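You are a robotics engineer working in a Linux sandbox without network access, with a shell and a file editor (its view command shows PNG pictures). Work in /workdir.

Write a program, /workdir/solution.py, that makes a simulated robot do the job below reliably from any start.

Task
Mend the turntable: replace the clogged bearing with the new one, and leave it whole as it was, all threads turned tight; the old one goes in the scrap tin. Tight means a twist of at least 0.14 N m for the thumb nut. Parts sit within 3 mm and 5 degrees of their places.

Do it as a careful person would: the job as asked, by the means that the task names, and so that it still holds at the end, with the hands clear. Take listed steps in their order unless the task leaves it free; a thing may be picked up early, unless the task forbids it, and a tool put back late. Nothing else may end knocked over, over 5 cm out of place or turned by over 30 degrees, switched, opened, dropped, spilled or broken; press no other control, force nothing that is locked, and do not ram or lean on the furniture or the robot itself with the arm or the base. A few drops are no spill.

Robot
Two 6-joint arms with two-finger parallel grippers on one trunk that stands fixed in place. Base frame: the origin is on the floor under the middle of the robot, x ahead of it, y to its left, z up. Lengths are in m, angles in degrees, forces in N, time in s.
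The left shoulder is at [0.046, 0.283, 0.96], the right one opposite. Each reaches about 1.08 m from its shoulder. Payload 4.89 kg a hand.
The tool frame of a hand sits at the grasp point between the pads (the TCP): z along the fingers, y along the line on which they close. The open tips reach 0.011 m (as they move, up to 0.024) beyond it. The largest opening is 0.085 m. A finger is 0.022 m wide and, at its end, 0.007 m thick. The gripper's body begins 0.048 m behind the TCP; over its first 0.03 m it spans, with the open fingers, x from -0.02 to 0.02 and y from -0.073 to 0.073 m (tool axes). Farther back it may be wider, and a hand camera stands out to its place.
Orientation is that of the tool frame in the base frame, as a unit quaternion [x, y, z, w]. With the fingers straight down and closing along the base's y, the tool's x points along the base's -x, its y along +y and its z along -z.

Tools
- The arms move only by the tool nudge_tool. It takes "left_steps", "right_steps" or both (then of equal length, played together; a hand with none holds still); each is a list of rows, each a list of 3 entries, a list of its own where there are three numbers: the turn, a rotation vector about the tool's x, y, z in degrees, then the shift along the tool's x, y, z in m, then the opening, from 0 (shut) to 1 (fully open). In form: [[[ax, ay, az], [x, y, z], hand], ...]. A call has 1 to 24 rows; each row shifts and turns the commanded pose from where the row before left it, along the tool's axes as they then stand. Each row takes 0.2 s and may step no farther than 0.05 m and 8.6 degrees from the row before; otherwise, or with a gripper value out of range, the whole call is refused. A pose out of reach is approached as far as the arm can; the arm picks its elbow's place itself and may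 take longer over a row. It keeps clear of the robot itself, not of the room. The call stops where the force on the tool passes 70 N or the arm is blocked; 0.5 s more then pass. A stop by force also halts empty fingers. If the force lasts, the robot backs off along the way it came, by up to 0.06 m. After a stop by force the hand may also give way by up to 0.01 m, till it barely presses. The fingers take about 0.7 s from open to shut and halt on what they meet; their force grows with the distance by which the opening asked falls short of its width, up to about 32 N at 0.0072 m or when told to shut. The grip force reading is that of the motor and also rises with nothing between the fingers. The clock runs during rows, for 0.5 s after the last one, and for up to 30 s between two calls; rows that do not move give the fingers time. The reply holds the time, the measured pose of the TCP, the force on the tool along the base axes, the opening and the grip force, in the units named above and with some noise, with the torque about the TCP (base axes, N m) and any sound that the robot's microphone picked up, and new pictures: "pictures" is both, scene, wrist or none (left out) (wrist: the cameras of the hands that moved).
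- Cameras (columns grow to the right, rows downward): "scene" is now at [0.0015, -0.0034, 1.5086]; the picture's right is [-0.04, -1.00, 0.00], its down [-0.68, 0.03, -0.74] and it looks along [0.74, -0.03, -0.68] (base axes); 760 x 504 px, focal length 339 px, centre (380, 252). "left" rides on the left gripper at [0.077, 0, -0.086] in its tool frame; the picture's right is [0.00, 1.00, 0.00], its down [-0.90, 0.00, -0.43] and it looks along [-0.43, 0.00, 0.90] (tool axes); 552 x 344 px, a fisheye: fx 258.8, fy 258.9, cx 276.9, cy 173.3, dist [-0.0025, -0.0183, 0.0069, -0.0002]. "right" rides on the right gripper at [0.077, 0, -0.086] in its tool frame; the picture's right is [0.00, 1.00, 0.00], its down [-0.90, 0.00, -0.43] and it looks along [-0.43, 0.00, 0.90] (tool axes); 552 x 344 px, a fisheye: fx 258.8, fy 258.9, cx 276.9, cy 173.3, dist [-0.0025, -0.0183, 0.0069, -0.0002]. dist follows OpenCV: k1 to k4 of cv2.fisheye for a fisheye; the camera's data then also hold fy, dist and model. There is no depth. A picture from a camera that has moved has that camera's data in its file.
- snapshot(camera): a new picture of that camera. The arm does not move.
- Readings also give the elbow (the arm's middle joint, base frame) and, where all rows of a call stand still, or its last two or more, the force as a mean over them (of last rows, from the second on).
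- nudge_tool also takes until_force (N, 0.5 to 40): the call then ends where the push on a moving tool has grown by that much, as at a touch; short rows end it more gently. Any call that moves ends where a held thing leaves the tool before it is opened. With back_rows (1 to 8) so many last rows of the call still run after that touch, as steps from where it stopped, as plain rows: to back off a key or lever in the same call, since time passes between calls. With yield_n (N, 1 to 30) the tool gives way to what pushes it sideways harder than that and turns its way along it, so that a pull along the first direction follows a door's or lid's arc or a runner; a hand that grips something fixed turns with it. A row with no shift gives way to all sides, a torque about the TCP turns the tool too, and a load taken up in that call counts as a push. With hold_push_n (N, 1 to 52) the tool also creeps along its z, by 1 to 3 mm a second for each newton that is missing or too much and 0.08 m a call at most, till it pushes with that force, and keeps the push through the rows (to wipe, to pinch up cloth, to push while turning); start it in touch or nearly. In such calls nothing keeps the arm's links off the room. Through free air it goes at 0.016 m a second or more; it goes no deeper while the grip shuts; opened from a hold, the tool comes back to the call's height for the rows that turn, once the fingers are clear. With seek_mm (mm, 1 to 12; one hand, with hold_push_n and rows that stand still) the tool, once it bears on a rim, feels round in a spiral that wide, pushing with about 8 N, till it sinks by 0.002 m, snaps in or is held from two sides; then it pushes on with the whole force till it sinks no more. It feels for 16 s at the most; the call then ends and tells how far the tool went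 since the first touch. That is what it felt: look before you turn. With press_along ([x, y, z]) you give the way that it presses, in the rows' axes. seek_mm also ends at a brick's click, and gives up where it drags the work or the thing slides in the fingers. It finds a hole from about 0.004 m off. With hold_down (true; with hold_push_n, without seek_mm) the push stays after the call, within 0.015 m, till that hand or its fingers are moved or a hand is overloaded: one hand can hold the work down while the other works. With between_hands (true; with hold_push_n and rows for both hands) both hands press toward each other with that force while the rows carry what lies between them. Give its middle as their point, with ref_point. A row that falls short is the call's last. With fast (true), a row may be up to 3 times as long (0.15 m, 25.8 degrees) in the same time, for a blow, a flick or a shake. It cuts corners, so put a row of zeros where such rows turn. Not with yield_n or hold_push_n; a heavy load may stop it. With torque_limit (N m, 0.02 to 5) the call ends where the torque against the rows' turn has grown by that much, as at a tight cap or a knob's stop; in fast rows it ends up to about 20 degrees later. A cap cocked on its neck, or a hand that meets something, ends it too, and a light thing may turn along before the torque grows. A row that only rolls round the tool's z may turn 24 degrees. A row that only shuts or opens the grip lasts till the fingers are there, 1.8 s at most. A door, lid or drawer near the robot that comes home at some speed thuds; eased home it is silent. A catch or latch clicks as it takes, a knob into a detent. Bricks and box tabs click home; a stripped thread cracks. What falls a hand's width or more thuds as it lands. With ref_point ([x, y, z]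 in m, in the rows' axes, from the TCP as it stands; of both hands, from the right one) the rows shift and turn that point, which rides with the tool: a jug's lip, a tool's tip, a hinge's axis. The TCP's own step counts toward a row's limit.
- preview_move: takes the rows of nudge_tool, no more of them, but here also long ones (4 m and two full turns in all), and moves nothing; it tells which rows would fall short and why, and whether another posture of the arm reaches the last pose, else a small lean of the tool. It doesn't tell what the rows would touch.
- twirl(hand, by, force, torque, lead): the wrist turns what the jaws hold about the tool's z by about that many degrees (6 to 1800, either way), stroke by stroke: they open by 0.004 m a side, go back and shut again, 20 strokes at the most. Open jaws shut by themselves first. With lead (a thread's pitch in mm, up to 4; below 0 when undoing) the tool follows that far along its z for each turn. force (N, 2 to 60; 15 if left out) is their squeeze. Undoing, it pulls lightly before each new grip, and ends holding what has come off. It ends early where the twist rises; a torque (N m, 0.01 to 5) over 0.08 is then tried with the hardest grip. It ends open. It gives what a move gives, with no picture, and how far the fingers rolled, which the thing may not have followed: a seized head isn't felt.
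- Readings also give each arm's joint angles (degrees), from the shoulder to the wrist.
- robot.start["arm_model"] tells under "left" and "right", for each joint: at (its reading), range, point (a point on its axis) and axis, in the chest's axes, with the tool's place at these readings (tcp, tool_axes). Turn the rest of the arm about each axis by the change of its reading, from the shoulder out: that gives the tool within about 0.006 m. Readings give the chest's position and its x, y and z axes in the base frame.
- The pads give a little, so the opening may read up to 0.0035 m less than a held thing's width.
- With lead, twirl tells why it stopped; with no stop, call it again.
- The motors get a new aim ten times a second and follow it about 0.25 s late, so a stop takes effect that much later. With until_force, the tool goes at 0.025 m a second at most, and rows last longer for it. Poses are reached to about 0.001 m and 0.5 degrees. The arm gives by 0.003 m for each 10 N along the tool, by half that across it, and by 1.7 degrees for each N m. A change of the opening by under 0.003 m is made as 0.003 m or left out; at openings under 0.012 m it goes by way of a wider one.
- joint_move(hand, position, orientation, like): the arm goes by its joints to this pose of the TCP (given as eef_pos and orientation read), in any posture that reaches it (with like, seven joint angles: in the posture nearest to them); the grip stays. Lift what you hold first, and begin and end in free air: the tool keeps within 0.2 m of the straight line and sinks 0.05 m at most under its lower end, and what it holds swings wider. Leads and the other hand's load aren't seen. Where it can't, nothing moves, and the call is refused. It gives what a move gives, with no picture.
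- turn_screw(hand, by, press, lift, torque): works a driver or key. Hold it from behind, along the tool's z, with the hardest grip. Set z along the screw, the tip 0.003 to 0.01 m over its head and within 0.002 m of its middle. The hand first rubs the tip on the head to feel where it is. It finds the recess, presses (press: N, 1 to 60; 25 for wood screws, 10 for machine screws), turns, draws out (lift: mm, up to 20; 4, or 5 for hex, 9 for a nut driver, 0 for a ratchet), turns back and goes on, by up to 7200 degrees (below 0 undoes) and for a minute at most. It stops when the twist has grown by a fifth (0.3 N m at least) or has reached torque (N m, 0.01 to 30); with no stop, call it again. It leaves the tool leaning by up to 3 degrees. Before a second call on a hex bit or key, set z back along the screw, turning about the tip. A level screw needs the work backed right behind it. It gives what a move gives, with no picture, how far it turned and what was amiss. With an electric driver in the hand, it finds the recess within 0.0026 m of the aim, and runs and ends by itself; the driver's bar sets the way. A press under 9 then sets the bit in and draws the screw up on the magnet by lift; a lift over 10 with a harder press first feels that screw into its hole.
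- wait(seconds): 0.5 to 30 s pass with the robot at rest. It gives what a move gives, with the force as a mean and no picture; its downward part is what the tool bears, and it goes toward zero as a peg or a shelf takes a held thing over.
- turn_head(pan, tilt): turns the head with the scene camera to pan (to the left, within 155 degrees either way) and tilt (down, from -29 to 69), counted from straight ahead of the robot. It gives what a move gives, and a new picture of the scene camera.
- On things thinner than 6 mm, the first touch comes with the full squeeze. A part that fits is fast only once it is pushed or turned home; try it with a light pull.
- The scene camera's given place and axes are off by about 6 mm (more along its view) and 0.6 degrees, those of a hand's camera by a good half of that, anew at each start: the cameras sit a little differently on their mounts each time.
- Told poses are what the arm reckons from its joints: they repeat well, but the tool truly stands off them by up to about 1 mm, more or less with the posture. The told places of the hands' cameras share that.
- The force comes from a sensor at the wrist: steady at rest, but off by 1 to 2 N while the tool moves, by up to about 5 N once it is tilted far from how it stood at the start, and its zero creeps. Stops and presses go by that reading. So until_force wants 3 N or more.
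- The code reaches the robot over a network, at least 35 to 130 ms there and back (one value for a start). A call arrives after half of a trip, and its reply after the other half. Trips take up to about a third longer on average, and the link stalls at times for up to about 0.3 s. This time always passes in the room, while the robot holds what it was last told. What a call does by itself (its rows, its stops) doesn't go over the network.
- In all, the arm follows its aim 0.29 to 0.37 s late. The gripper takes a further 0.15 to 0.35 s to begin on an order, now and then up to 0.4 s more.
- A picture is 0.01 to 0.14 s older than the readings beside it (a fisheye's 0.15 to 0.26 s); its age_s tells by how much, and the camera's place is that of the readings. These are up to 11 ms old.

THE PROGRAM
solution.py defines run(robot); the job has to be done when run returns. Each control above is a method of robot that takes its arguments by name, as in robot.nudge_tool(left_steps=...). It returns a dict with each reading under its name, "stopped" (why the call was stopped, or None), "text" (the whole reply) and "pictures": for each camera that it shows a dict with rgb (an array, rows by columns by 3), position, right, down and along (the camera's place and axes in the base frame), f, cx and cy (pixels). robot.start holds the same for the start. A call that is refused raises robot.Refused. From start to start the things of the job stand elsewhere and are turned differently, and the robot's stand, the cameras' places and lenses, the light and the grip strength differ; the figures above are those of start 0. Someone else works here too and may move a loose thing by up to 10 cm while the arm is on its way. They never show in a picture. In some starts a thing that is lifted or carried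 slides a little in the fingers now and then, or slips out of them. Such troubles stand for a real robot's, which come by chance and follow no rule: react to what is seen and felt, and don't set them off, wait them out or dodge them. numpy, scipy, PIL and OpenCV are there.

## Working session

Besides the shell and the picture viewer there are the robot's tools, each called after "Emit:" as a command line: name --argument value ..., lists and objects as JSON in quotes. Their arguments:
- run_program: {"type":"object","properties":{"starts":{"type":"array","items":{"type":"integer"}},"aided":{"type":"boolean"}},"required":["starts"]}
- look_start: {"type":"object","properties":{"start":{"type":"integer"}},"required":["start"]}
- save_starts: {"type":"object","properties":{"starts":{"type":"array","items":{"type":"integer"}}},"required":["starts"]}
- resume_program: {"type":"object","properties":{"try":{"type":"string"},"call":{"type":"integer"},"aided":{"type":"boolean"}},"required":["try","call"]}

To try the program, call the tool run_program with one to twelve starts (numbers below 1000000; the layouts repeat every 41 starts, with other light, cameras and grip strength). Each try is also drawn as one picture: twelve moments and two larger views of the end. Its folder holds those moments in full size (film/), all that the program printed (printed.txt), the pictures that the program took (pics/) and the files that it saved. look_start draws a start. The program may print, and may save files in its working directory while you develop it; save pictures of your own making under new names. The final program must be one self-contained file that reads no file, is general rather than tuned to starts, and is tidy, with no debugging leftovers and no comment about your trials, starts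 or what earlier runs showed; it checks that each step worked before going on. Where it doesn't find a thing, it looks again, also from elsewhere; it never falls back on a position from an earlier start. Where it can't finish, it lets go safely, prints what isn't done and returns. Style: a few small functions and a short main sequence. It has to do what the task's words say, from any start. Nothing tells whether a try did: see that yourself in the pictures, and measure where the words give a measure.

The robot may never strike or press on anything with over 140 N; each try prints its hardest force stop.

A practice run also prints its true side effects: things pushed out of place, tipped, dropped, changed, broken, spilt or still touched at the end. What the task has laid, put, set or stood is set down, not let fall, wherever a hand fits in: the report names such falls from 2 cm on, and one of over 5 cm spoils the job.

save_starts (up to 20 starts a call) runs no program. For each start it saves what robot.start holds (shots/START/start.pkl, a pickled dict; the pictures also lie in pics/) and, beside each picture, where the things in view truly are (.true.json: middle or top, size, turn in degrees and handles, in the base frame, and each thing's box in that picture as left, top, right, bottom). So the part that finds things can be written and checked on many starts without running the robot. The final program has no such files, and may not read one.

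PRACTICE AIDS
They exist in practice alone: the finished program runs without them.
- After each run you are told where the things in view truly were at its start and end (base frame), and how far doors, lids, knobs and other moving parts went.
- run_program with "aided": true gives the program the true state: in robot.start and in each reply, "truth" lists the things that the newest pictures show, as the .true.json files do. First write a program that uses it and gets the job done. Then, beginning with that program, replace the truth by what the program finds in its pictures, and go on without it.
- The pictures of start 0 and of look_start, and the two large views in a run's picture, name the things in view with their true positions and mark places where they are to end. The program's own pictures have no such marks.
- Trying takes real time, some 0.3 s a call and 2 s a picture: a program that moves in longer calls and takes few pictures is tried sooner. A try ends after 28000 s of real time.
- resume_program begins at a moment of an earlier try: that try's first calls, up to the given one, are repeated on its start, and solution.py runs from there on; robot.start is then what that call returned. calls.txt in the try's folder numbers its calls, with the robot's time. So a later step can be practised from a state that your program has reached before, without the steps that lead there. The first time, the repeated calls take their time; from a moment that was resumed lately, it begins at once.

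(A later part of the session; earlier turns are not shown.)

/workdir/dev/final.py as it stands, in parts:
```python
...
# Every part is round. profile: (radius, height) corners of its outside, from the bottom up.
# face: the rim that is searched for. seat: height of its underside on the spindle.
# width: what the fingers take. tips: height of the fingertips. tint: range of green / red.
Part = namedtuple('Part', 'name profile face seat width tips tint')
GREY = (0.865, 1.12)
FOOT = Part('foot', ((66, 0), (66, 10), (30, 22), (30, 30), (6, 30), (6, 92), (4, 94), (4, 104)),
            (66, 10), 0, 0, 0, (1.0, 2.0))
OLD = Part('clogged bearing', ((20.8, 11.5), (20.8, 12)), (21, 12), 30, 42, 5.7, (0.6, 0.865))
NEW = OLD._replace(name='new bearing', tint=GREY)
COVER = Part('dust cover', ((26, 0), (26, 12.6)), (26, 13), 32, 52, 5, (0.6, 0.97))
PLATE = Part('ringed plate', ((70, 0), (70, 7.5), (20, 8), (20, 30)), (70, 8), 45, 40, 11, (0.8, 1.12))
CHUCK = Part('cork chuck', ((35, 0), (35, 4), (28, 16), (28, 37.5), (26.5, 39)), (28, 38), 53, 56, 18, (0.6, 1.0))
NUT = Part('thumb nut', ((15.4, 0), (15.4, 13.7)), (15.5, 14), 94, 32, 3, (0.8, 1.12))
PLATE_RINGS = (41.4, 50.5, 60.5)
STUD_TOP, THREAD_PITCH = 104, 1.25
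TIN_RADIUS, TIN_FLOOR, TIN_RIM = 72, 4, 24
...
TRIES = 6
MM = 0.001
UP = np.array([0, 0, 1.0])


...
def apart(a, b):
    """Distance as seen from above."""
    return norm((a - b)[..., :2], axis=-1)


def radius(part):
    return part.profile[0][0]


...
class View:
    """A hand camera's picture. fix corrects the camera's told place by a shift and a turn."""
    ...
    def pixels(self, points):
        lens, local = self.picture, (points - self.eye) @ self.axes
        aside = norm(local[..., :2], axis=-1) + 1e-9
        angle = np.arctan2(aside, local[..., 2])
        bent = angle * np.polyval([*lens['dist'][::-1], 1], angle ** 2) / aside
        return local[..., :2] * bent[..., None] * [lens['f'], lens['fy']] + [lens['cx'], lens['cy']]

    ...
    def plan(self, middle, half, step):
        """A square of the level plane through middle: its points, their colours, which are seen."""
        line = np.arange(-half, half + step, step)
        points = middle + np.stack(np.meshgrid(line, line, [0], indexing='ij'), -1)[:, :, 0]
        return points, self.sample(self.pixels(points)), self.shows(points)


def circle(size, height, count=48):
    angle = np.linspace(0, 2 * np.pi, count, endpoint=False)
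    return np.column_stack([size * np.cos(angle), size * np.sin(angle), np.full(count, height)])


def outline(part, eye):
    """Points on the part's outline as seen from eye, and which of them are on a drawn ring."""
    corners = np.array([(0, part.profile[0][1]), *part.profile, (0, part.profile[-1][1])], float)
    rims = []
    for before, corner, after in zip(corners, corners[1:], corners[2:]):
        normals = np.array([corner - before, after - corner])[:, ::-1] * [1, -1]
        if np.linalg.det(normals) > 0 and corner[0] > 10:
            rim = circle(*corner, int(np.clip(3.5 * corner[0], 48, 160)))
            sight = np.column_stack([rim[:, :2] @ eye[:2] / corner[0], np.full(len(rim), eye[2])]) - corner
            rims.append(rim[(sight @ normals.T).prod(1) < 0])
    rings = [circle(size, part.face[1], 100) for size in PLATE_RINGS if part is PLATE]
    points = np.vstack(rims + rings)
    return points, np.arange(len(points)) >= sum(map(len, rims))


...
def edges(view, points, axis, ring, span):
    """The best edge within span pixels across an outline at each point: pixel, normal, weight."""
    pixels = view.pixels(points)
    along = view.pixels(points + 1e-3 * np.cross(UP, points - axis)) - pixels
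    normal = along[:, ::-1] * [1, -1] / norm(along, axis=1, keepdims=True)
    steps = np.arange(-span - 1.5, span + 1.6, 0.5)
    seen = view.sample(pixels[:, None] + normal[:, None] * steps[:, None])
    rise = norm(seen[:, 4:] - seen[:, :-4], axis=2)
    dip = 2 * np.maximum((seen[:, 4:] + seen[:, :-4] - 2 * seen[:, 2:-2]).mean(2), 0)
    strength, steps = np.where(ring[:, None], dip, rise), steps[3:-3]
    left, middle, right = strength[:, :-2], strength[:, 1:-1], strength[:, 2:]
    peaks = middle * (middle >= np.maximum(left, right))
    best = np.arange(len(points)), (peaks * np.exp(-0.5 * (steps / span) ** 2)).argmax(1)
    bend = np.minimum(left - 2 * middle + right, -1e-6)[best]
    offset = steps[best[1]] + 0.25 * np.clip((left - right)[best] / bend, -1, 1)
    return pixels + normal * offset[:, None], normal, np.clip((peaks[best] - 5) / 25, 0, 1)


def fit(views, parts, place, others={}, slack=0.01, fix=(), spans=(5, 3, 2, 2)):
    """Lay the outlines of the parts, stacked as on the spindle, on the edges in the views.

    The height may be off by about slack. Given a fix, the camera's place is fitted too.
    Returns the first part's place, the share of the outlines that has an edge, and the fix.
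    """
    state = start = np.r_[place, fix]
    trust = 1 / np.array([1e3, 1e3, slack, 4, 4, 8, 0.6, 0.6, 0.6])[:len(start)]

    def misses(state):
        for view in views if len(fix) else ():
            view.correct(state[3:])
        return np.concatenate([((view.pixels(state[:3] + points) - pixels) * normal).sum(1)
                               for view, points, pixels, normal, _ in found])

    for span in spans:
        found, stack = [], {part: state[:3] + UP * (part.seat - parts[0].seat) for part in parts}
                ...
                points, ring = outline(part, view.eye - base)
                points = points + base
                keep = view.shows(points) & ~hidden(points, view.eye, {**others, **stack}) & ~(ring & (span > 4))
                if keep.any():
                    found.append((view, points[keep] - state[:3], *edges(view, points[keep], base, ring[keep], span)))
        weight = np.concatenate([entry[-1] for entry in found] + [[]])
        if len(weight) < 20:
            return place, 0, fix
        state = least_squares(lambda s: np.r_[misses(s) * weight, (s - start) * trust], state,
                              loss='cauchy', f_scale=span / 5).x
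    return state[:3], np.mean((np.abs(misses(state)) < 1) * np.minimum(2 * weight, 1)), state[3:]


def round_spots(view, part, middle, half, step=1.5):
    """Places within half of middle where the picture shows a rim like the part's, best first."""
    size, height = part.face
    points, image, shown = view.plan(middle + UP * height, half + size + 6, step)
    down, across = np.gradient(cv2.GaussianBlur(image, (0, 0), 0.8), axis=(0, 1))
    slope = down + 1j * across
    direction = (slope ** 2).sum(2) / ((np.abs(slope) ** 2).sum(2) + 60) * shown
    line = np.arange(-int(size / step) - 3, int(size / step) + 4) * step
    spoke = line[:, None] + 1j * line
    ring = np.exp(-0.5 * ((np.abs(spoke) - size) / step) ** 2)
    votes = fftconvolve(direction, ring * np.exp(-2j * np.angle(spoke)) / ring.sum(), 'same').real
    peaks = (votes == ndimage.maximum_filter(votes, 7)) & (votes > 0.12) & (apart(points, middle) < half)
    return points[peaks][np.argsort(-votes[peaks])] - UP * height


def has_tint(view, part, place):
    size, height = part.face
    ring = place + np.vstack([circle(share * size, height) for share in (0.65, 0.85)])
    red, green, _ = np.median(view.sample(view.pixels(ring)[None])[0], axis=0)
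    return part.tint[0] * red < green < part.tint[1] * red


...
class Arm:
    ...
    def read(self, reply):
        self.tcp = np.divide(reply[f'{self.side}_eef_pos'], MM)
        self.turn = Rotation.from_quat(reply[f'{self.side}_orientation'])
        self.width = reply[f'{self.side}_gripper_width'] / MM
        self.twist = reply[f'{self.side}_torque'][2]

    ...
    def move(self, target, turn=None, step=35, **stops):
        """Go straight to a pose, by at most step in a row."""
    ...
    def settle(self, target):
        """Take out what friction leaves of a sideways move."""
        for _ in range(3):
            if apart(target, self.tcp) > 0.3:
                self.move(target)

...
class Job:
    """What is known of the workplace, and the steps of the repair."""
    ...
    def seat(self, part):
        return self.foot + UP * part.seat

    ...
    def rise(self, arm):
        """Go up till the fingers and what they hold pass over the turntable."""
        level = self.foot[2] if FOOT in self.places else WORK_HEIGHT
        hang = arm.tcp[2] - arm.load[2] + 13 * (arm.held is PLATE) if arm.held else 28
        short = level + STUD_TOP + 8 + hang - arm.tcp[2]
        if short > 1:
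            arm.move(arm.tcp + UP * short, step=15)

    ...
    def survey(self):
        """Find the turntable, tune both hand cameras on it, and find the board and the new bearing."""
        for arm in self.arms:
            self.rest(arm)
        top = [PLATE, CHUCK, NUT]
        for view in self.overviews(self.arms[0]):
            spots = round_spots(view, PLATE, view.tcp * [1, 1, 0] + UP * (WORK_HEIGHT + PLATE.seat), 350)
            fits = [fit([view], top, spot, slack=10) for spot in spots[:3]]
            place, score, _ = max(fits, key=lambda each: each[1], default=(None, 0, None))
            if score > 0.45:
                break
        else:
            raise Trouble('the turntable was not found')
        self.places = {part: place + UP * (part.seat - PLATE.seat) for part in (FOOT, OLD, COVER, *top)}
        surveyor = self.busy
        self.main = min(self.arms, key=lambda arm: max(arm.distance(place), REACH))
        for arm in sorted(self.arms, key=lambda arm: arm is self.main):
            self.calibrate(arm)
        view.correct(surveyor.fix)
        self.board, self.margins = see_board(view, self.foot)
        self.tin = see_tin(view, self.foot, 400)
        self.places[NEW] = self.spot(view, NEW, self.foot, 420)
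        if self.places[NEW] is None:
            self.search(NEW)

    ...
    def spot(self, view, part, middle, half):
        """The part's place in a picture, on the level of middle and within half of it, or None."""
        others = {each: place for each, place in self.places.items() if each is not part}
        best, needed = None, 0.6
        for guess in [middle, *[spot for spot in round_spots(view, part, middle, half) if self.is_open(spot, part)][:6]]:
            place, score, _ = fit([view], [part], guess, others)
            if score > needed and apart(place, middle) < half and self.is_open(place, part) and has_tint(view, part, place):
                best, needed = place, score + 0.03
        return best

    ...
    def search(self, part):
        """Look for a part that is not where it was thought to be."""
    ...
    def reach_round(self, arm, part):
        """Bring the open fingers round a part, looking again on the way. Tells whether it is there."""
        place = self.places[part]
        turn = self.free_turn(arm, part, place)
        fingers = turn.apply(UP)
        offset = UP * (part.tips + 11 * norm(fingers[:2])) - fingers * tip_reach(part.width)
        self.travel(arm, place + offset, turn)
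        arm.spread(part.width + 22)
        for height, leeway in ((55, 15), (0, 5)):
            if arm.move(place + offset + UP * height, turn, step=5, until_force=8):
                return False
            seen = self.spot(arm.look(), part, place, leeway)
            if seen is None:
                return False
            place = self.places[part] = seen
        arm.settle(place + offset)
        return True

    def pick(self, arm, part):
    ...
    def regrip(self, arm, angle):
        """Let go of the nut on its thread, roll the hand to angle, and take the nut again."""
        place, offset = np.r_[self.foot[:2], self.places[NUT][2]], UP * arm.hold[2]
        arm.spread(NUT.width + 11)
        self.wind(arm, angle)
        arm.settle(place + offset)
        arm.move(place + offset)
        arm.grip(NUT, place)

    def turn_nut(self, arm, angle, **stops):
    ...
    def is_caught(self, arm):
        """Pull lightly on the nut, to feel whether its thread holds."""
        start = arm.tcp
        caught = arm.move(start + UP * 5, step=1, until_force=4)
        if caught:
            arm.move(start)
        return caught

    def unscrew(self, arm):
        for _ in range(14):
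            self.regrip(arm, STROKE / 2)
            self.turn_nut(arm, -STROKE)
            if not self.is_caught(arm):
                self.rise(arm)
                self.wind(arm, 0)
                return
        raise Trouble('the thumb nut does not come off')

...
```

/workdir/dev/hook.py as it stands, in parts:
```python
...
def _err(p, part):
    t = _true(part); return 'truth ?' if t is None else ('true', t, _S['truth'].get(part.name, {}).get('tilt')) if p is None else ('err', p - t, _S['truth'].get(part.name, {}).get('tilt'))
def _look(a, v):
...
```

```bash
cd /workdir; cat runs/013_start13/out.txt | grep -v "the force on the tool changed" | cut -c1-150; grep -c . runs/013_start*/out.txt
```

```text
   0.0  survey
  37.4   cal right [-1.6  1.2  6.2 -0.1 -0.2 -0.1] [814.5   0.2 748.8] err [-0.5  0.2 -1.2] None
  67.1   cal left [ 0.4 -1.9 -9.1 -0.2  0.3  0.1] [814.9   0.4 749.4] err [-0.1  0.4 -0.6] None
  67.1   spot 14 new bearing 420 [856.3 225.7 749.4] err [-5.7 -0.3 -0.6] 0
  67.1  park thumb nut
  67.1   pick left thumb nut
  73.4    spot 15 thumb nut 15 [814.9   0.6 843.4] err [-0.1  0.6 -0.6] 0
  77.3    spot 16 thumb nut 5 [814.7   0.4 843.4] err [-0.3  0.4 -0.6] 0
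  82.7    grip [-0.5  0.  26.4] w 31.9
  82.7    unscrew left
 216.8    hold 17 [-0.3 -0.  28.2] seen [-0.3  0.1 28.2] err [ 0.2 -0.1  0.2] 0
 221.9   put_down left [698.9  60.4 749.4]
 228.9    lowered 0.5 off [ 0.4 -0.4]
 233.0  park cork chuck
 233.0   pick left cork chuck
 238.1    spot 18 cork chuck 15 [814.7   0.5 802.4] err [-0.3  0.5 -0.6] 0
 242.2    spot 19 cork chuck 5 [814.7   0.6 802.4] err [-0.3  0.6 -0.6] 0
 245.4    grip [-0.1 -0.  36.8] w 56.0
 246.3    hold 20 [-0.1 -0.  36.8] seen [-0.3  0.3 36.8] err [-0.2 -0.2 -0.6] 0
 253.1   put_down left [750.9 128.4 749.4]
 260.2    lowered 0.1 off [0.1 0.3]
 263.8  park ringed plate
 263.8   pick left ringed plate
 268.7    spot 21 ringed plate 15 [814.8   0.8 794.4] err [-0.2  0.8 -0.6] 0
 272.8    spot 22 ringed plate 5 [814.7   0.7 795.2] err [-0.3  0.7  0.2] 0
 275.1    grip [-0.1  0.  32.4] w 40.099999999999994
 276.0    hold 23 [-0.1  0.  32.4] seen [-0.2  0.3 32.4] err [-0.5  0.4  0.2] 0
 283.2   put_down left [746.9 288.4 749.4]
 290.3    lowered 13.5 off [-0.2 -0.2]
 293.9   inspect
 297.4  foot [814.8   0.2 749.4] err [-0.2  0.2 -0.6] None
 297.4  spot 24 dust cover 3 None t r u t h   ?
 297.4  scrap clogged bearing
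 297.4   pick right clogged bearing
 310.7    spot 25 clogged bearing 15 [814.8   0.4 779.4] err [-1.2  0.4 -0.6] 0
 314.5    spot 26 clogged bearing 5 [814.6   0.2 779.4] err [-1.4  0.2 -0.6] 0
 316.7    grip [-0.   0.  27.3] w 42.0
 317.6    hold 27 [-0.   0.  27.3] seen [ 0.   0.3 27.3] err [-1.4  0.1 -0.6] 0
 327.9   put_down right [ 837.7 -238.7  753.4]
 334.1    lowered 0.1 off [-0.   0.2]
 340.2   spot 29 clogged bearing 30 [ 838.2 -238.   753.4] err [-0.8  1.  -0.6] 0
 340.2   inspect
 348.0  foot [815.2   0.2 749.4] err [ 0.2  0.2 -0.6] None
 348.0  mount new bearing
 348.0   pick left new bearing
 356.9    spot 31 new bearing 15 None true [862. 226. 750.] 0
 356.9    TROUBLE the new bearing is no longer in its place
 356.9  make_safe
 358.7  mount new bearing
 358.7   search new bearing
 362.9    spot 32 new bearing 4 None true [862. 226. 750.] 0
 362.9    spot 32 new bearing 450 [856.7 225.7 749.4] err [-5.3 -0.3 -0.6] 0
 362.9   pick left new bearing
 372.1    spot 33 new bearing 15 [862.4 226.3 749.4] err [ 0.4  0.3 -0.6] 0
 376.2    spot 34 new bearing 5 [862.5 226.3 749.4] err [ 0.5  0.3 -0.6] 0
 378.4    grip [-0.2 -0.  28.2] w 42.0
 379.2    hold 35 [-0.2 -0.  28.2] seen [ 0.2  0.4 28.2] err [ 0.5  0.3 -0.6] 0
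 390.0   hold 36 [-0.2 -0.  28.2] seen [ 0.1  0.  28.2] err [ 1.2 -0.1 -0.8] 0
 398.6   lowered 0.0 off [ 0.1 -0.6]
 401.9    inspect
 403.9   foot [814.9   0.3 749.4] err [-0.1  0.3 -0.6] None
 403.9   spot 37 new bearing 3 [814.6   0.1 779.4] err [-0.4  0.1 -0.6] 0
 403.9  mount ringed plate
 403.9   pick left ringed plate
 410.9    spot 38 ringed plate 15 [747.5 288.4 762.4] err [-0.5  0.4 -0.6] 0
 415.0    spot 39 ringed plate 5 [747.2 288.6 763.4] err [-0.8  0.6  0.4] 0
 417.2    grip [ 0.2 -0.  32.5] w 40.099999999999994
 418.1    hold 40 [ 0.2 -0.  32.5] seen [ 0.2  0.2 32.5] err [-0.8 -0.2  0.4] 0
 429.2   hold 41 [ 0.2 -0.  32.5] seen [ 0.3  0.2 32.5] err [-0.7 -0.2  0.4] 0
 437.7   lowered 0.6 off [0.2 0.2]
 441.0    inspect
 443.0   foot [814.9   0.3 749.4] err [-0.1  0.3 -0.6] None
 443.0   spot 42 ringed plate 3 [815.8   0.5 794.4] err [-0.2  0.5 -0.6] 0
 443.0  mount cork chuck
 443.0   pick left cork chuck
 450.0    spot 43 cork chuck 15 [751.  128.7 749.4] err [ 0.   0.7 -0.6] 0
 453.9    spot 44 cork chuck 5 [751.1 128.8 749.4] err [ 0.1  0.8 -0.6] 0
 459.3    grip [ 0.2  0.  37.5] w 56.0
 460.1    hold 45 [ 0.2  0.  37.5] seen [ 0.4  0.4 37.5] err [ 0.1 -0.3 -0.6] 0
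 470.5   hold 46 [ 0.2  0.  37.5] seen [-0.7  0.4 37.5] err [-0.7  0.  -0.3] 0
 470.5   TROUBLE the cork chuck slid in the fingers
 470.5  make_safe
 470.5   put_down left [750.9 128.4 749.4]
 477.6    lowered 0.0 off [0.7 0.2]
 481.1  mount cork chuck
 481.1   pick left cork chuck
 487.0    spot 47 cork chuck 15 [751.4 128.5 749.4] err [-0.6  0.5 -0.6] 0
 490.9    spot 48 cork chuck 5 [751.6 128.2 749.4] err [-0.4  0.2 -0.6] 0
 496.4    grip [-0.4  0.  37.5] w 56.0
 497.3    hold 49 [-0.4  0.  37.5] seen [-0.5  0.2 37.5] err [-0.6  0.7 -0.6] 0
 507.9   hold 50 [-0.4  0.  37.5] seen [-0.4  0.2 37.5] err [-0.2  0.5 -0.6] 0
 512.1   lowered -0.0 off [0.5 0.5]
 515.0    inspect
 517.0   foot [814.9   0.3 749.4] err [-0.1  0.3 -0.6] None
 517.0   spot 51 cork chuck 3 [815.2   1.6 802.4] err [-0.8  0.6 -0.6] 0
 517.0  mount thumb nut
 517.0   pick left thumb nut
 524.0    spot 52 thumb nut 15 [699.5  60.  749.4] err [-0.5  0.  -0.6] 0
 528.0    spot 53 thumb nut 5 [699.4  59.9 749.4] err [-0.6 -0.1 -0.6] 0
 531.2    grip [ 0.5  0.  26. ] w 31.9
 532.1    hold 54 [ 0.5  0.  26. ] seen [-0.4  0.3 26. ] err [-1.   0.2 -0.6] 0
 544.3   hold 55 [ 0.5  0.  26. ] seen [ 0.3 -0.2 26. ] err [ 0.1  0.1 -0.5] 0
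 544.3   screw_on left
 546.5    lowered -2.8 off [ 0.2 -0.1]
 641.0    STOP row 5 (left hand): the torque grew by the amount asked; the comm [] [814.8   0.3 871.6] F [0.7, -0.4, 0.9] T [0.12, 0.04, -0.13] w 0.03
 641.0     tighten left
 646.3      grip [-0.2 -0.  28.6] w 31.9
 648.9    twist 0.23
 652.9    inspect
 654.9   foot [814.9   0.3 749.4] err [-0.1  0.3 -0.6] None
 654.9   spot 56 thumb nut 3 [815.3   0.3 843.4] err [ 0.3  0.3 -0.6] 0
 654.9  make_safe
 658.9  END
runs/013_start13/out.txt:130
runs/013_start17/out.txt:154
runs/013_start18/out.txt:110
runs/013_start43/out.txt:152
```

```bash
cd /workdir; for s in 17 18 43; do echo == $s; grep -E -B3 "TROUBLE" runs/013_start$s/out.txt | cut -c1-170; grep -E "cal |twist|heard" runs/013_start$s/out.txt| cut -c1-170; done
```

```text
== 17
 347.9   pick right clogged bearing
 362.2    spot 29 clogged bearing 15 [ 713.4 -155.5  749.7] err [ 0.4 -0.5 -0.3] 0
 366.3    spot 30 clogged bearing 5 None true [ 713. -155.  750.] 0
 366.3    TROUBLE the clogged bearing is no longer in its place
--
 377.2   pick right clogged bearing
 389.8    spot 32 clogged bearing 15 [ 713.1 -155.4  749.7] err [ 0.1 -0.4 -0.3] 0
 393.8    spot 33 clogged bearing 5 None true [ 713. -155.  750.] 0
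 393.8    TROUBLE the clogged bearing is no longer in its place
--
 404.1   pick right clogged bearing
 416.9    spot 35 clogged bearing 15 [ 713.4 -155.5  749.7] err [ 0.4 -0.5 -0.3] 0
 420.9    spot 36 clogged bearing 5 None true [ 713. -155.  750.] 0
 420.9    TROUBLE the clogged bearing is no longer in its place
--
 486.4  mount new bearing
 486.4   pick left new bearing
 496.1    spot 44 new bearing 15 None true [913. 375. 750.] 0
 496.1    TROUBLE the new bearing is no longer in its place
  39.4   cal right [-2.3  0.3 -1.8  0.1  0.1 -0.1] [865.2 100.  749.7] err [ 0.2  0.  -0.3] None
  70.2   cal left [-1.9  1.5 -5.1 -0.2 -0.  -0.1] [864.9 100.2 749.7] err [-0.1  0.2 -0.3] None
 774.6    twist 0.23
== 18
  39.2   cal right [-0.8  3.  -1.  -0.2  0.2 -0.2] [815.1 -50.  749.4] err [ 0.1 -0.  -0.6] None
  70.2   cal left [ 2.1 -1.1 -4.5 -0.1  0.2  0. ] [815.1 -50.4 751. ] err [ 0.1 -0.4  1. ] None
 625.2    twist 0.24
== 43
 557.1    grip [ 0.4  0.  32.7] w 39.6
 558.1    hold 50 [ 0.4  0.  32.7] seen [ 0.6  0.  32.7] err [0.4 1.  0.5] 0
 569.7   hold 51 [ 0.4  0.  32.7] seen [ 0.5  0.3 31.6] err [0.5 0.5 0.9] 0
 569.7   TROUBLE the ringed plate slid in the fingers
  40.1   cal right [ 3.   1.1  4.6 -0.1  0.2 -0. ] [865.2  50.  749.8] err [ 0.2 -0.  -0.2] None
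  72.3   cal left [-2.   2.8  4.3 -0.1  0.   0.6] [865.8  50.7 750.5] err [0.8 0.7 0.5] None
 807.3    twist 0.25
```

```bash
cd /workdir; cat > dev/crop.py <<'E'
import sys,pickle,cv2,numpy as np; sys.path.insert(0,'dev'); import final as F
from scipy.spatial.transform import Rotation
def mk(e): return F.View(e['pic'],e['fix'],e['p']*1e3,Rotation.from_quat(e['q']),e['w']*1e3)
PARTS={k:getattr(F,k) for k in('OLD','NEW','COVER','PLATE','CHUCK','NUT','FOOT')}
def tp(e,p):
    t=e['truth'].get(p.name.replace('foot','turntable foot')); return None if t is None else np.array([*t['centre'][:2],t['foot_top_z'][0]])*1e3
_c={}
def load(r):
    if r not in _c: _c[r]=pickle.load(open(f'runs/{r.replace("_","_start")}/log.pkl','rb'))
    return _c[r]
if __name__=='__main__':
    ims=[]
    for a in sys.argv[1:]:
        r,i,n=a.split(':'); e=load(r)[int(i)]; v=mk(e); p=PARTS[n]; c=tp(e,p)
        c=e['places'][p.name] if c is None else c
        u=v.pixels(c+[0,0,p.face[1]]); h=int(1.8*F.radius(p)*259/np.linalg.norm(v.eye-c))
        im=cv2.getRectSubPix(e['pic']['rgb'],(2*h,2*h),tuple(map(float,u)))[::-1,::-1,::-1]
        im=cv2.resize(im,(300,300),interpolation=cv2.INTER_CUBIC); cv2.putText(im,a,(3,14),0,0.5,(255,0,255),1); ims.append(im)
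    k=min(5,len(ims))
    while len(ims)%k: ims.append(ims[0]*0)
    cv2.imwrite('/tmp/a.png',np.vstack([np.hstack(ims[i:i+k]) for i in range(0,len(ims),k)]))
E
python3 dev/crop.py 013_13:14:NEW 013_13:31:NEW 013_13:33:NEW 013_13:34:NEW 013_13:36:NEW 013_17:29:OLD 013_17:30:OLD 013_13:26:OLD 013_13:45:CHUCK 013_13:46:CHUCK 013_13:53:NUT 013_13:54:NUT 013_13:55:NUT 013_13:29:OLD 013_13:37:NEW
```

```text
(no output)
```

View /tmp/a.png

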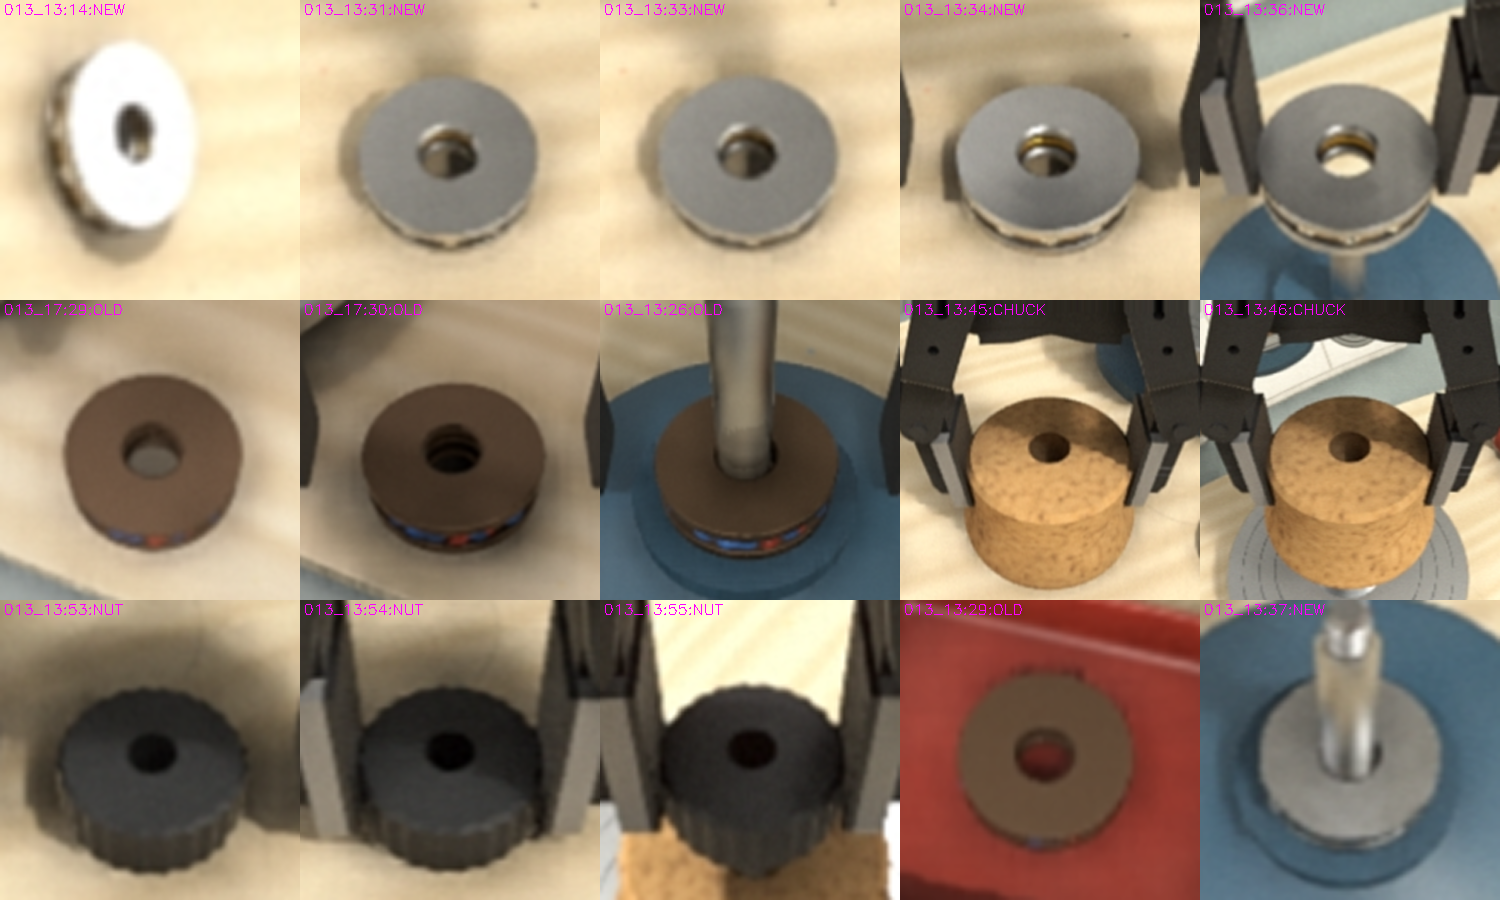

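```bash
cd /workdir; python3 - <<'E'
import re
s=open('dev/final.py').read()
s=s.replace("""# face: the rim that is searched for. seat: height of its underside on the spindle.
""","""# face: its widest upper rim. bore: the rim of its hole. seat: its height on the spindle.
""")
s=s.replace("'name profile face seat width tips tint'","'name profile face bore seat width tips tint'")
a=s.index("FOOT = Part"); b=s.index("PLATE_RINGS")
s=s[:a]+"""FOOT = Part('foot', ((66, 0), (66, 10), (30, 22), (30, 30), (6, 30), (6, 92), (4, 94), (4, 104)),
            (66, 10), None, 0, 0, 0, (1.0, 2.0))
OLD = Part('clogged bearing', ((21, 0), (21, 12)), (20.7, 12), (7, 12), 30, 42, 5.7, (0.6, 0.865))
NEW = OLD._replace(name='new bearing', tint=GREY)
COVER = Part('dust cover', ((26, 0), (26, 12.6)), (25.7, 13), (7, 13), 32, 52, 5, (0.6, 0.97))
PLATE = Part('ringed plate', ((70, 0), (70, 7.5), (20, 8), (20, 30)), (70, 8), (7, 30), 45, 40, 11, (0.8, 1.12))
CHUCK = Part('cork chuck', ((35, 0), (35, 4), (28, 16), (28, 37.5), (26.5, 39)),
             (28, 38), (7, 39), 53, 56, 18, (0.6, 1.0))
NUT = Part('thumb nut', ((15.4, 0), (15.4, 13.7)), (15.5, 14), (4, 14), 94, 32, 3, (0.8, 1.12))
"""+s[b:]
s=s.replace("""    rims = []
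""","""    rims = [circle(*part.bore, 32)] if part.bore else []
""")
s=s.replace("""    best = np.arange(len(points)), (peaks * np.exp(-0.5 * (steps / span) ** 2)).argmax(1)""","""    best = np.arange(len(points)), (np.tanh(peaks / SAT) * np.exp(-GA * (steps / span) ** 2)).argmax(1)""")
s=s.replace("MM = 0.001\n","MM = 0.001\nSAT, GA, BW = 40, 0.5, 0.5\n")
s=s.replace("""    state = start = np.r_[place, fix]
    trust = 1 / np.array([1e3, 1e3, slack, 4, 4, 8, 0.6, 0.6, 0.6])[:len(start)]
""","""    state = start = np.r_[place, fix]
    spread, change = np.array([50, 50, slack, 4, 4, 8, 0.6, 0.6, 0.6])[:len(start)], np.zeros(len(start))
""")
s=s.replace("""        state = least_squares(lambda s: np.r_[misses(s) * weight, (s - start) * trust], state,
                              loss='cauchy', f_scale=span / 5).x
""","""        change = least_squares(lambda x: np.r_[misses(start + spread * x) * weight, x], change,
                               loss='cauchy', f_scale=span / 5).x
        state = start + spread * change
""")
s=s.replace("slack=0.01, fix=(), spans=(5, 3, 2, 2)","slack=0, fix=(), spans=(3, 2, 2)")
s=s.replace("fit([view], top, spot, slack=10)","fit([view], top, spot, slack=10, spans=(6, 3, 2, 2))")
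s=s.replace("""def round_spots(view, part, middle, half, step=1.5):""","""def round_spots(view, part, middle, half):""")
s=s.replace("""    size, height = part.face
    points, image, shown = view.plan(middle + UP * height, half + size + 6, step)""","""    (size, height), step = part.face, 0.75 if half < 60 else 1.5
    points, image, shown = view.plan(middle + UP * height, half + size + 6, step)""")
s=s.replace("""    ring = np.exp(-0.5 * ((np.abs(spoke) - size) / step) ** 2)
""","""    ring = sum(np.exp(-0.5 * ((np.abs(spoke) - rim) / step) ** 2) for rim in (size, part.bore[0]))
""")
open('dev/final.py','w').write(s)
E
cat > dev/bench.py <<'E'
import sys,re; sys.path.insert(0,'dev'); from crop import *
np.set_printoptions(suppress=True, precision=2, linewidth=200)
NAME={p.name:p for p in PARTS.values()}
def cases(runs):
    for r in runs:
        L=load(r); off={}
        for l in open(f'runs/{r.replace("_","_start")}/out.txt'):
            m=re.search(r'cal (\w+) .* err \[(.*)\]',l)
            if m: off[m[1]]=np.array(m[2].split(),float)
            m=re.search(r'(spot|hold) (\d+) (\w+ \w+)? ?(\d+)?',l)
            if not m: continue
            e=L[int(m[2])]
            if m[1]=='spot': yield r,int(m[2]),e,NAME[m[3]],int(m[4]),off[e['side']]
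def job(e):
    j=F.Job.__new__(F.Job); j.places={NAME[k]:v for k,v in e['places'].items()}; j.is_open=lambda p,part: True; return j
if __name__=='__main__':
    rng=np.random.default_rng(0); R={}
    for a in sys.argv[1:]:
        if '=' in a: exec('F.'+a)
    for r,i,e,p,half,off in cases([a for a in sys.argv[1:] if '=' not in a]):
        t=tp(e,p)
        if t is None or half>60 or np.hypot(*(t[:2]-e['p'][:2]*1e3))>25: continue
        t=t+off; t[2]=750+off[2]+min([0,4,13,p.seat],key=lambda z:abs(750+off[2]+z-t[2])); v=mk(e); j=job(e); others={k:x for k,x in j.places.items() if k is not p}
        g=F.round_spots(v,p,t+np.r_[rng.uniform(-4,4,2),0],15)[:4]
        fits=[F.fit([v],[p],x,others) for x in g]; q,sc,_=max(fits,key=lambda f:f[1])
        wrong=max([f[1] for f in fits if F.apart(f[0],q)>1.5]+[0])
        d=(Rotation.from_quat(e['q']).inv().apply(q-t))
        k=(p.name,'spindle' if t[2]>775 else 'board','near' if np.linalg.norm(v.eye-t)<150 else 'far')
        R.setdefault(k,[]).append((*d[:2],sc,wrong))
        if F.apart(q,t)>1.5 or sc<0.62 or not F.has_tint(v,p,q): print('  BAD',r,i,p.name,q-t,round(sc,2),F.has_tint(v,p,q))
    for k,a in sorted(R.items()):
        a=np.array(a); print(*k,len(a),'mean',a[:,:2].mean(0),'sd',a[:,:2].std(0),'score min/med',a[:,2].min().round(2),np.median(a[:,2]).round(2),'wrong',a[:,3].max().round(2))
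E
python3 dev/bench.py 013_13 013_17 013_18 013_43
```

```text
clogged bearing board far 9 mean [ 0.23 -0.08] sd [0.25 0.45] score min/med 0.86 0.91 wrong 0.27
clogged bearing board near 5 mean [-0.26 -0.41] sd [0.14 0.18] score min/med 0.86 0.9 wrong 0.29
clogged bearing spindle far 4 mean [0.24 0.15] sd [0.21 0.24] score min/med 0.92 0.93 wrong 0.2
clogged bearing spindle near 4 mean [-0.18  0.06] sd [0.1  0.16] score min/med 0.83 0.88 wrong 0.41
cork chuck board far 7 mean [-0.07 -0.01] sd [0.37 0.32] score min/med 0.79 0.89 wrong 0.34
cork chuck board near 3 mean [-0.32 -0.16] sd [0.46 0.21] score min/med 0.92 0.96 wrong 0.23
cork chuck spindle far 9 mean [ 0.23 -0.12] sd [0.21 0.18] score min/med 0.91 0.95 wrong 0.42
cork chuck spindle near 3 mean [-0.35  0.08] sd [0.17 0.11] score min/med 0.91 0.95 wrong 0.39
dust cover board far 1 mean [ 0.2  -0.63] sd [0. 0.] score min/med 0.9 0.9 wrong 0.0
dust cover board near 1 mean [ 0.25 -0.38] sd [0. 0.] score min/med 0.81 0.81 wrong 0.23
dust cover spindle far 3 mean [0.03 0.11] sd [0.06 0.07] score min/med 0.97 0.98 wrong 0.0
dust cover spindle near 1 mean [ 0.15 -0.13] sd [0. 0.] score min/med 0.89 0.89 wrong 0.3
new bearing board far 5 mean [-0.15  0.08] sd [0.19 0.1 ] score min/med 0.79 0.83 wrong 0.24
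new bearing board near 4 mean [-0.3   0.02] sd [0.34 0.11] score min/med 0.67 0.8 wrong 0.22
new bearing spindle far 4 mean [-0.19 -0.03] sd [0.19 0.35] score min/med 0.73 0.79 wrong 0.26
ringed plate board far 6 mean [0.03 0.07] sd [0.48 0.2 ] score min/med 0.67 0.81 wrong 0.3
ringed plate board near 4 mean [-0.11  0.18] sd [0.35 0.31] score min/med 0.74 0.76 wrong 0.24
ringed plate spindle far 9 mean [0.03 0.02] sd [0.22 0.2 ] score min/med 0.77 0.87 wrong 0.31
ringed plate spindle near 3 mean [-0.1  -0.02] sd [0.28 0.07] score min/med 0.7 0.82 wrong 0.29
thumb nut board far 4 mean [ 0.02 -0.29] sd [0.47 0.33] score min/med 1.0 1.0 wrong 0.24
thumb nut board near 4 mean [-0.23 -0.09] sd [0.37 0.37] score min/med 0.9 0.92 wrong 0.25
thumb nut spindle far 7 mean [-0.05  0.02] sd [0.29 0.1 ] score min/med 0.89 0.92 wrong 0.42
thumb nut spindle near 5 mean [-0.04 -0.09] sd [0.18 0.11] score min/med 0.79 0.88 wrong 0.37
```

```bash
cd /workdir; cat > dev/holds.py <<'E'
import sys,re; sys.path.insert(0,'dev'); from bench import *
for r in sys.argv[1:]:
    L=load(r); prev=None; print(r,end=': ')
    for l in open(f'runs/{r.replace("_","_start")}/out.txt'):
        m=re.search(r'pick \w+ (.*)',l)
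        if m: p=NAME[m[1]]; prev=None
        m=re.search(r'hold (\d+) \[(.*?)\]',l)
        if m:
            e=L[int(m[1])]; h=np.array(m[2].split(),float); R=Rotation.from_quat(e['q']); v=mk(e)
            q,sc,_=F.fit([v],[p],v.tcp+R.apply(h)); d=R.inv().apply(q-v.tcp)-h
            if prev is not None: print(p.name.split()[-1],prev[0][:2].round(1),(d-prev[0])[:2].round(1),round(prev[1],2),round(sc,2),end=' | ')
            prev=d,sc
    print()
E
python3 dev/holds.py 013_13 013_17 013_18 013_43
python3 - <<'E'
s=open('/workdir/dev/final.py').read()
s=s.replace("best, needed = None, 0.6","best, needed = None, 0.55")
s=s.replace("""            if not self.is_caught(arm):
                self.rise(arm)""","""            if self.places[NUT][2] > self.seat(NUT)[2] + 5 and not self.is_caught(arm):
                self.rise(arm)""")
s=s.replace("""        arm.settle(place + offset)
        arm.move(place + offset)
""","""        arm.move(place + offset)
        arm.settle(place + offset)
""")
open('/workdir/dev/final.py','w').write(s)
h=open('/workdir/dev/hook.py').read()
h=h.replace("return 'truth ?' if","return ('truth ?',) if")
open('/workdir/dev/hook.py','w').write(h)
E
cat dev/final.py dev/hook.py > solution.py
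```

```text
013_13: bearing [0.8 0.4] [-0.  -0.2] 0.77 0.81 | plate [0.  0.2] [0.1 0. ] 0.86 0.85 | chuck [0.1 0.4] [-1.1  0. ] 0.87 0.96 | chuck [-0.4  0.4] [ 0.1 -0. ] 0.9 0.91 | nut [-1.   0.2] [ 0.6 -0.5] 0.96 0.94 | 
013_17: bearing [ 0.6 -0. ] [-0.   0.2] 0.83 0.84 | plate [0.  0.2] [ 0.  -0.1] 0.93 0.9 | chuck [ 0.2 -0. ] [-0.2  0.3] 0.95 0.95 | nut [-0.1 -0.1] [0.2 0.3] 0.94 0.92 | 
013_18: bearing [0.5 0. ] [0.2 0.4] 0.91 0.86 | plate [0.1 0.1] [0. 0.] 0.77 0.82 | chuck [-0.2  0.3] [-0.5 -0.1] 0.87 0.88 | nut [ 0.1 -0. ] [ 0.2 -0. ] 0.95 0.96 | 
013_43: bearing [0.2 0.1] [-0.   0.2] 0.69 0.8 | cover [-0.2  0.5] [ 0.3 -0.3] 0.7 0.82 | plate [0.2 0. ] [-0.1  0.4] 0.74 0.7 | plate [-0.   0.1] [0. 0.] 0.75 0.75 | chuck [0.  0.1] [-0.1  0.1] 0.86 0.88 | nut [-0.3  0.4] [ 0.1 -0.6] 0.9 0.91 | 
```

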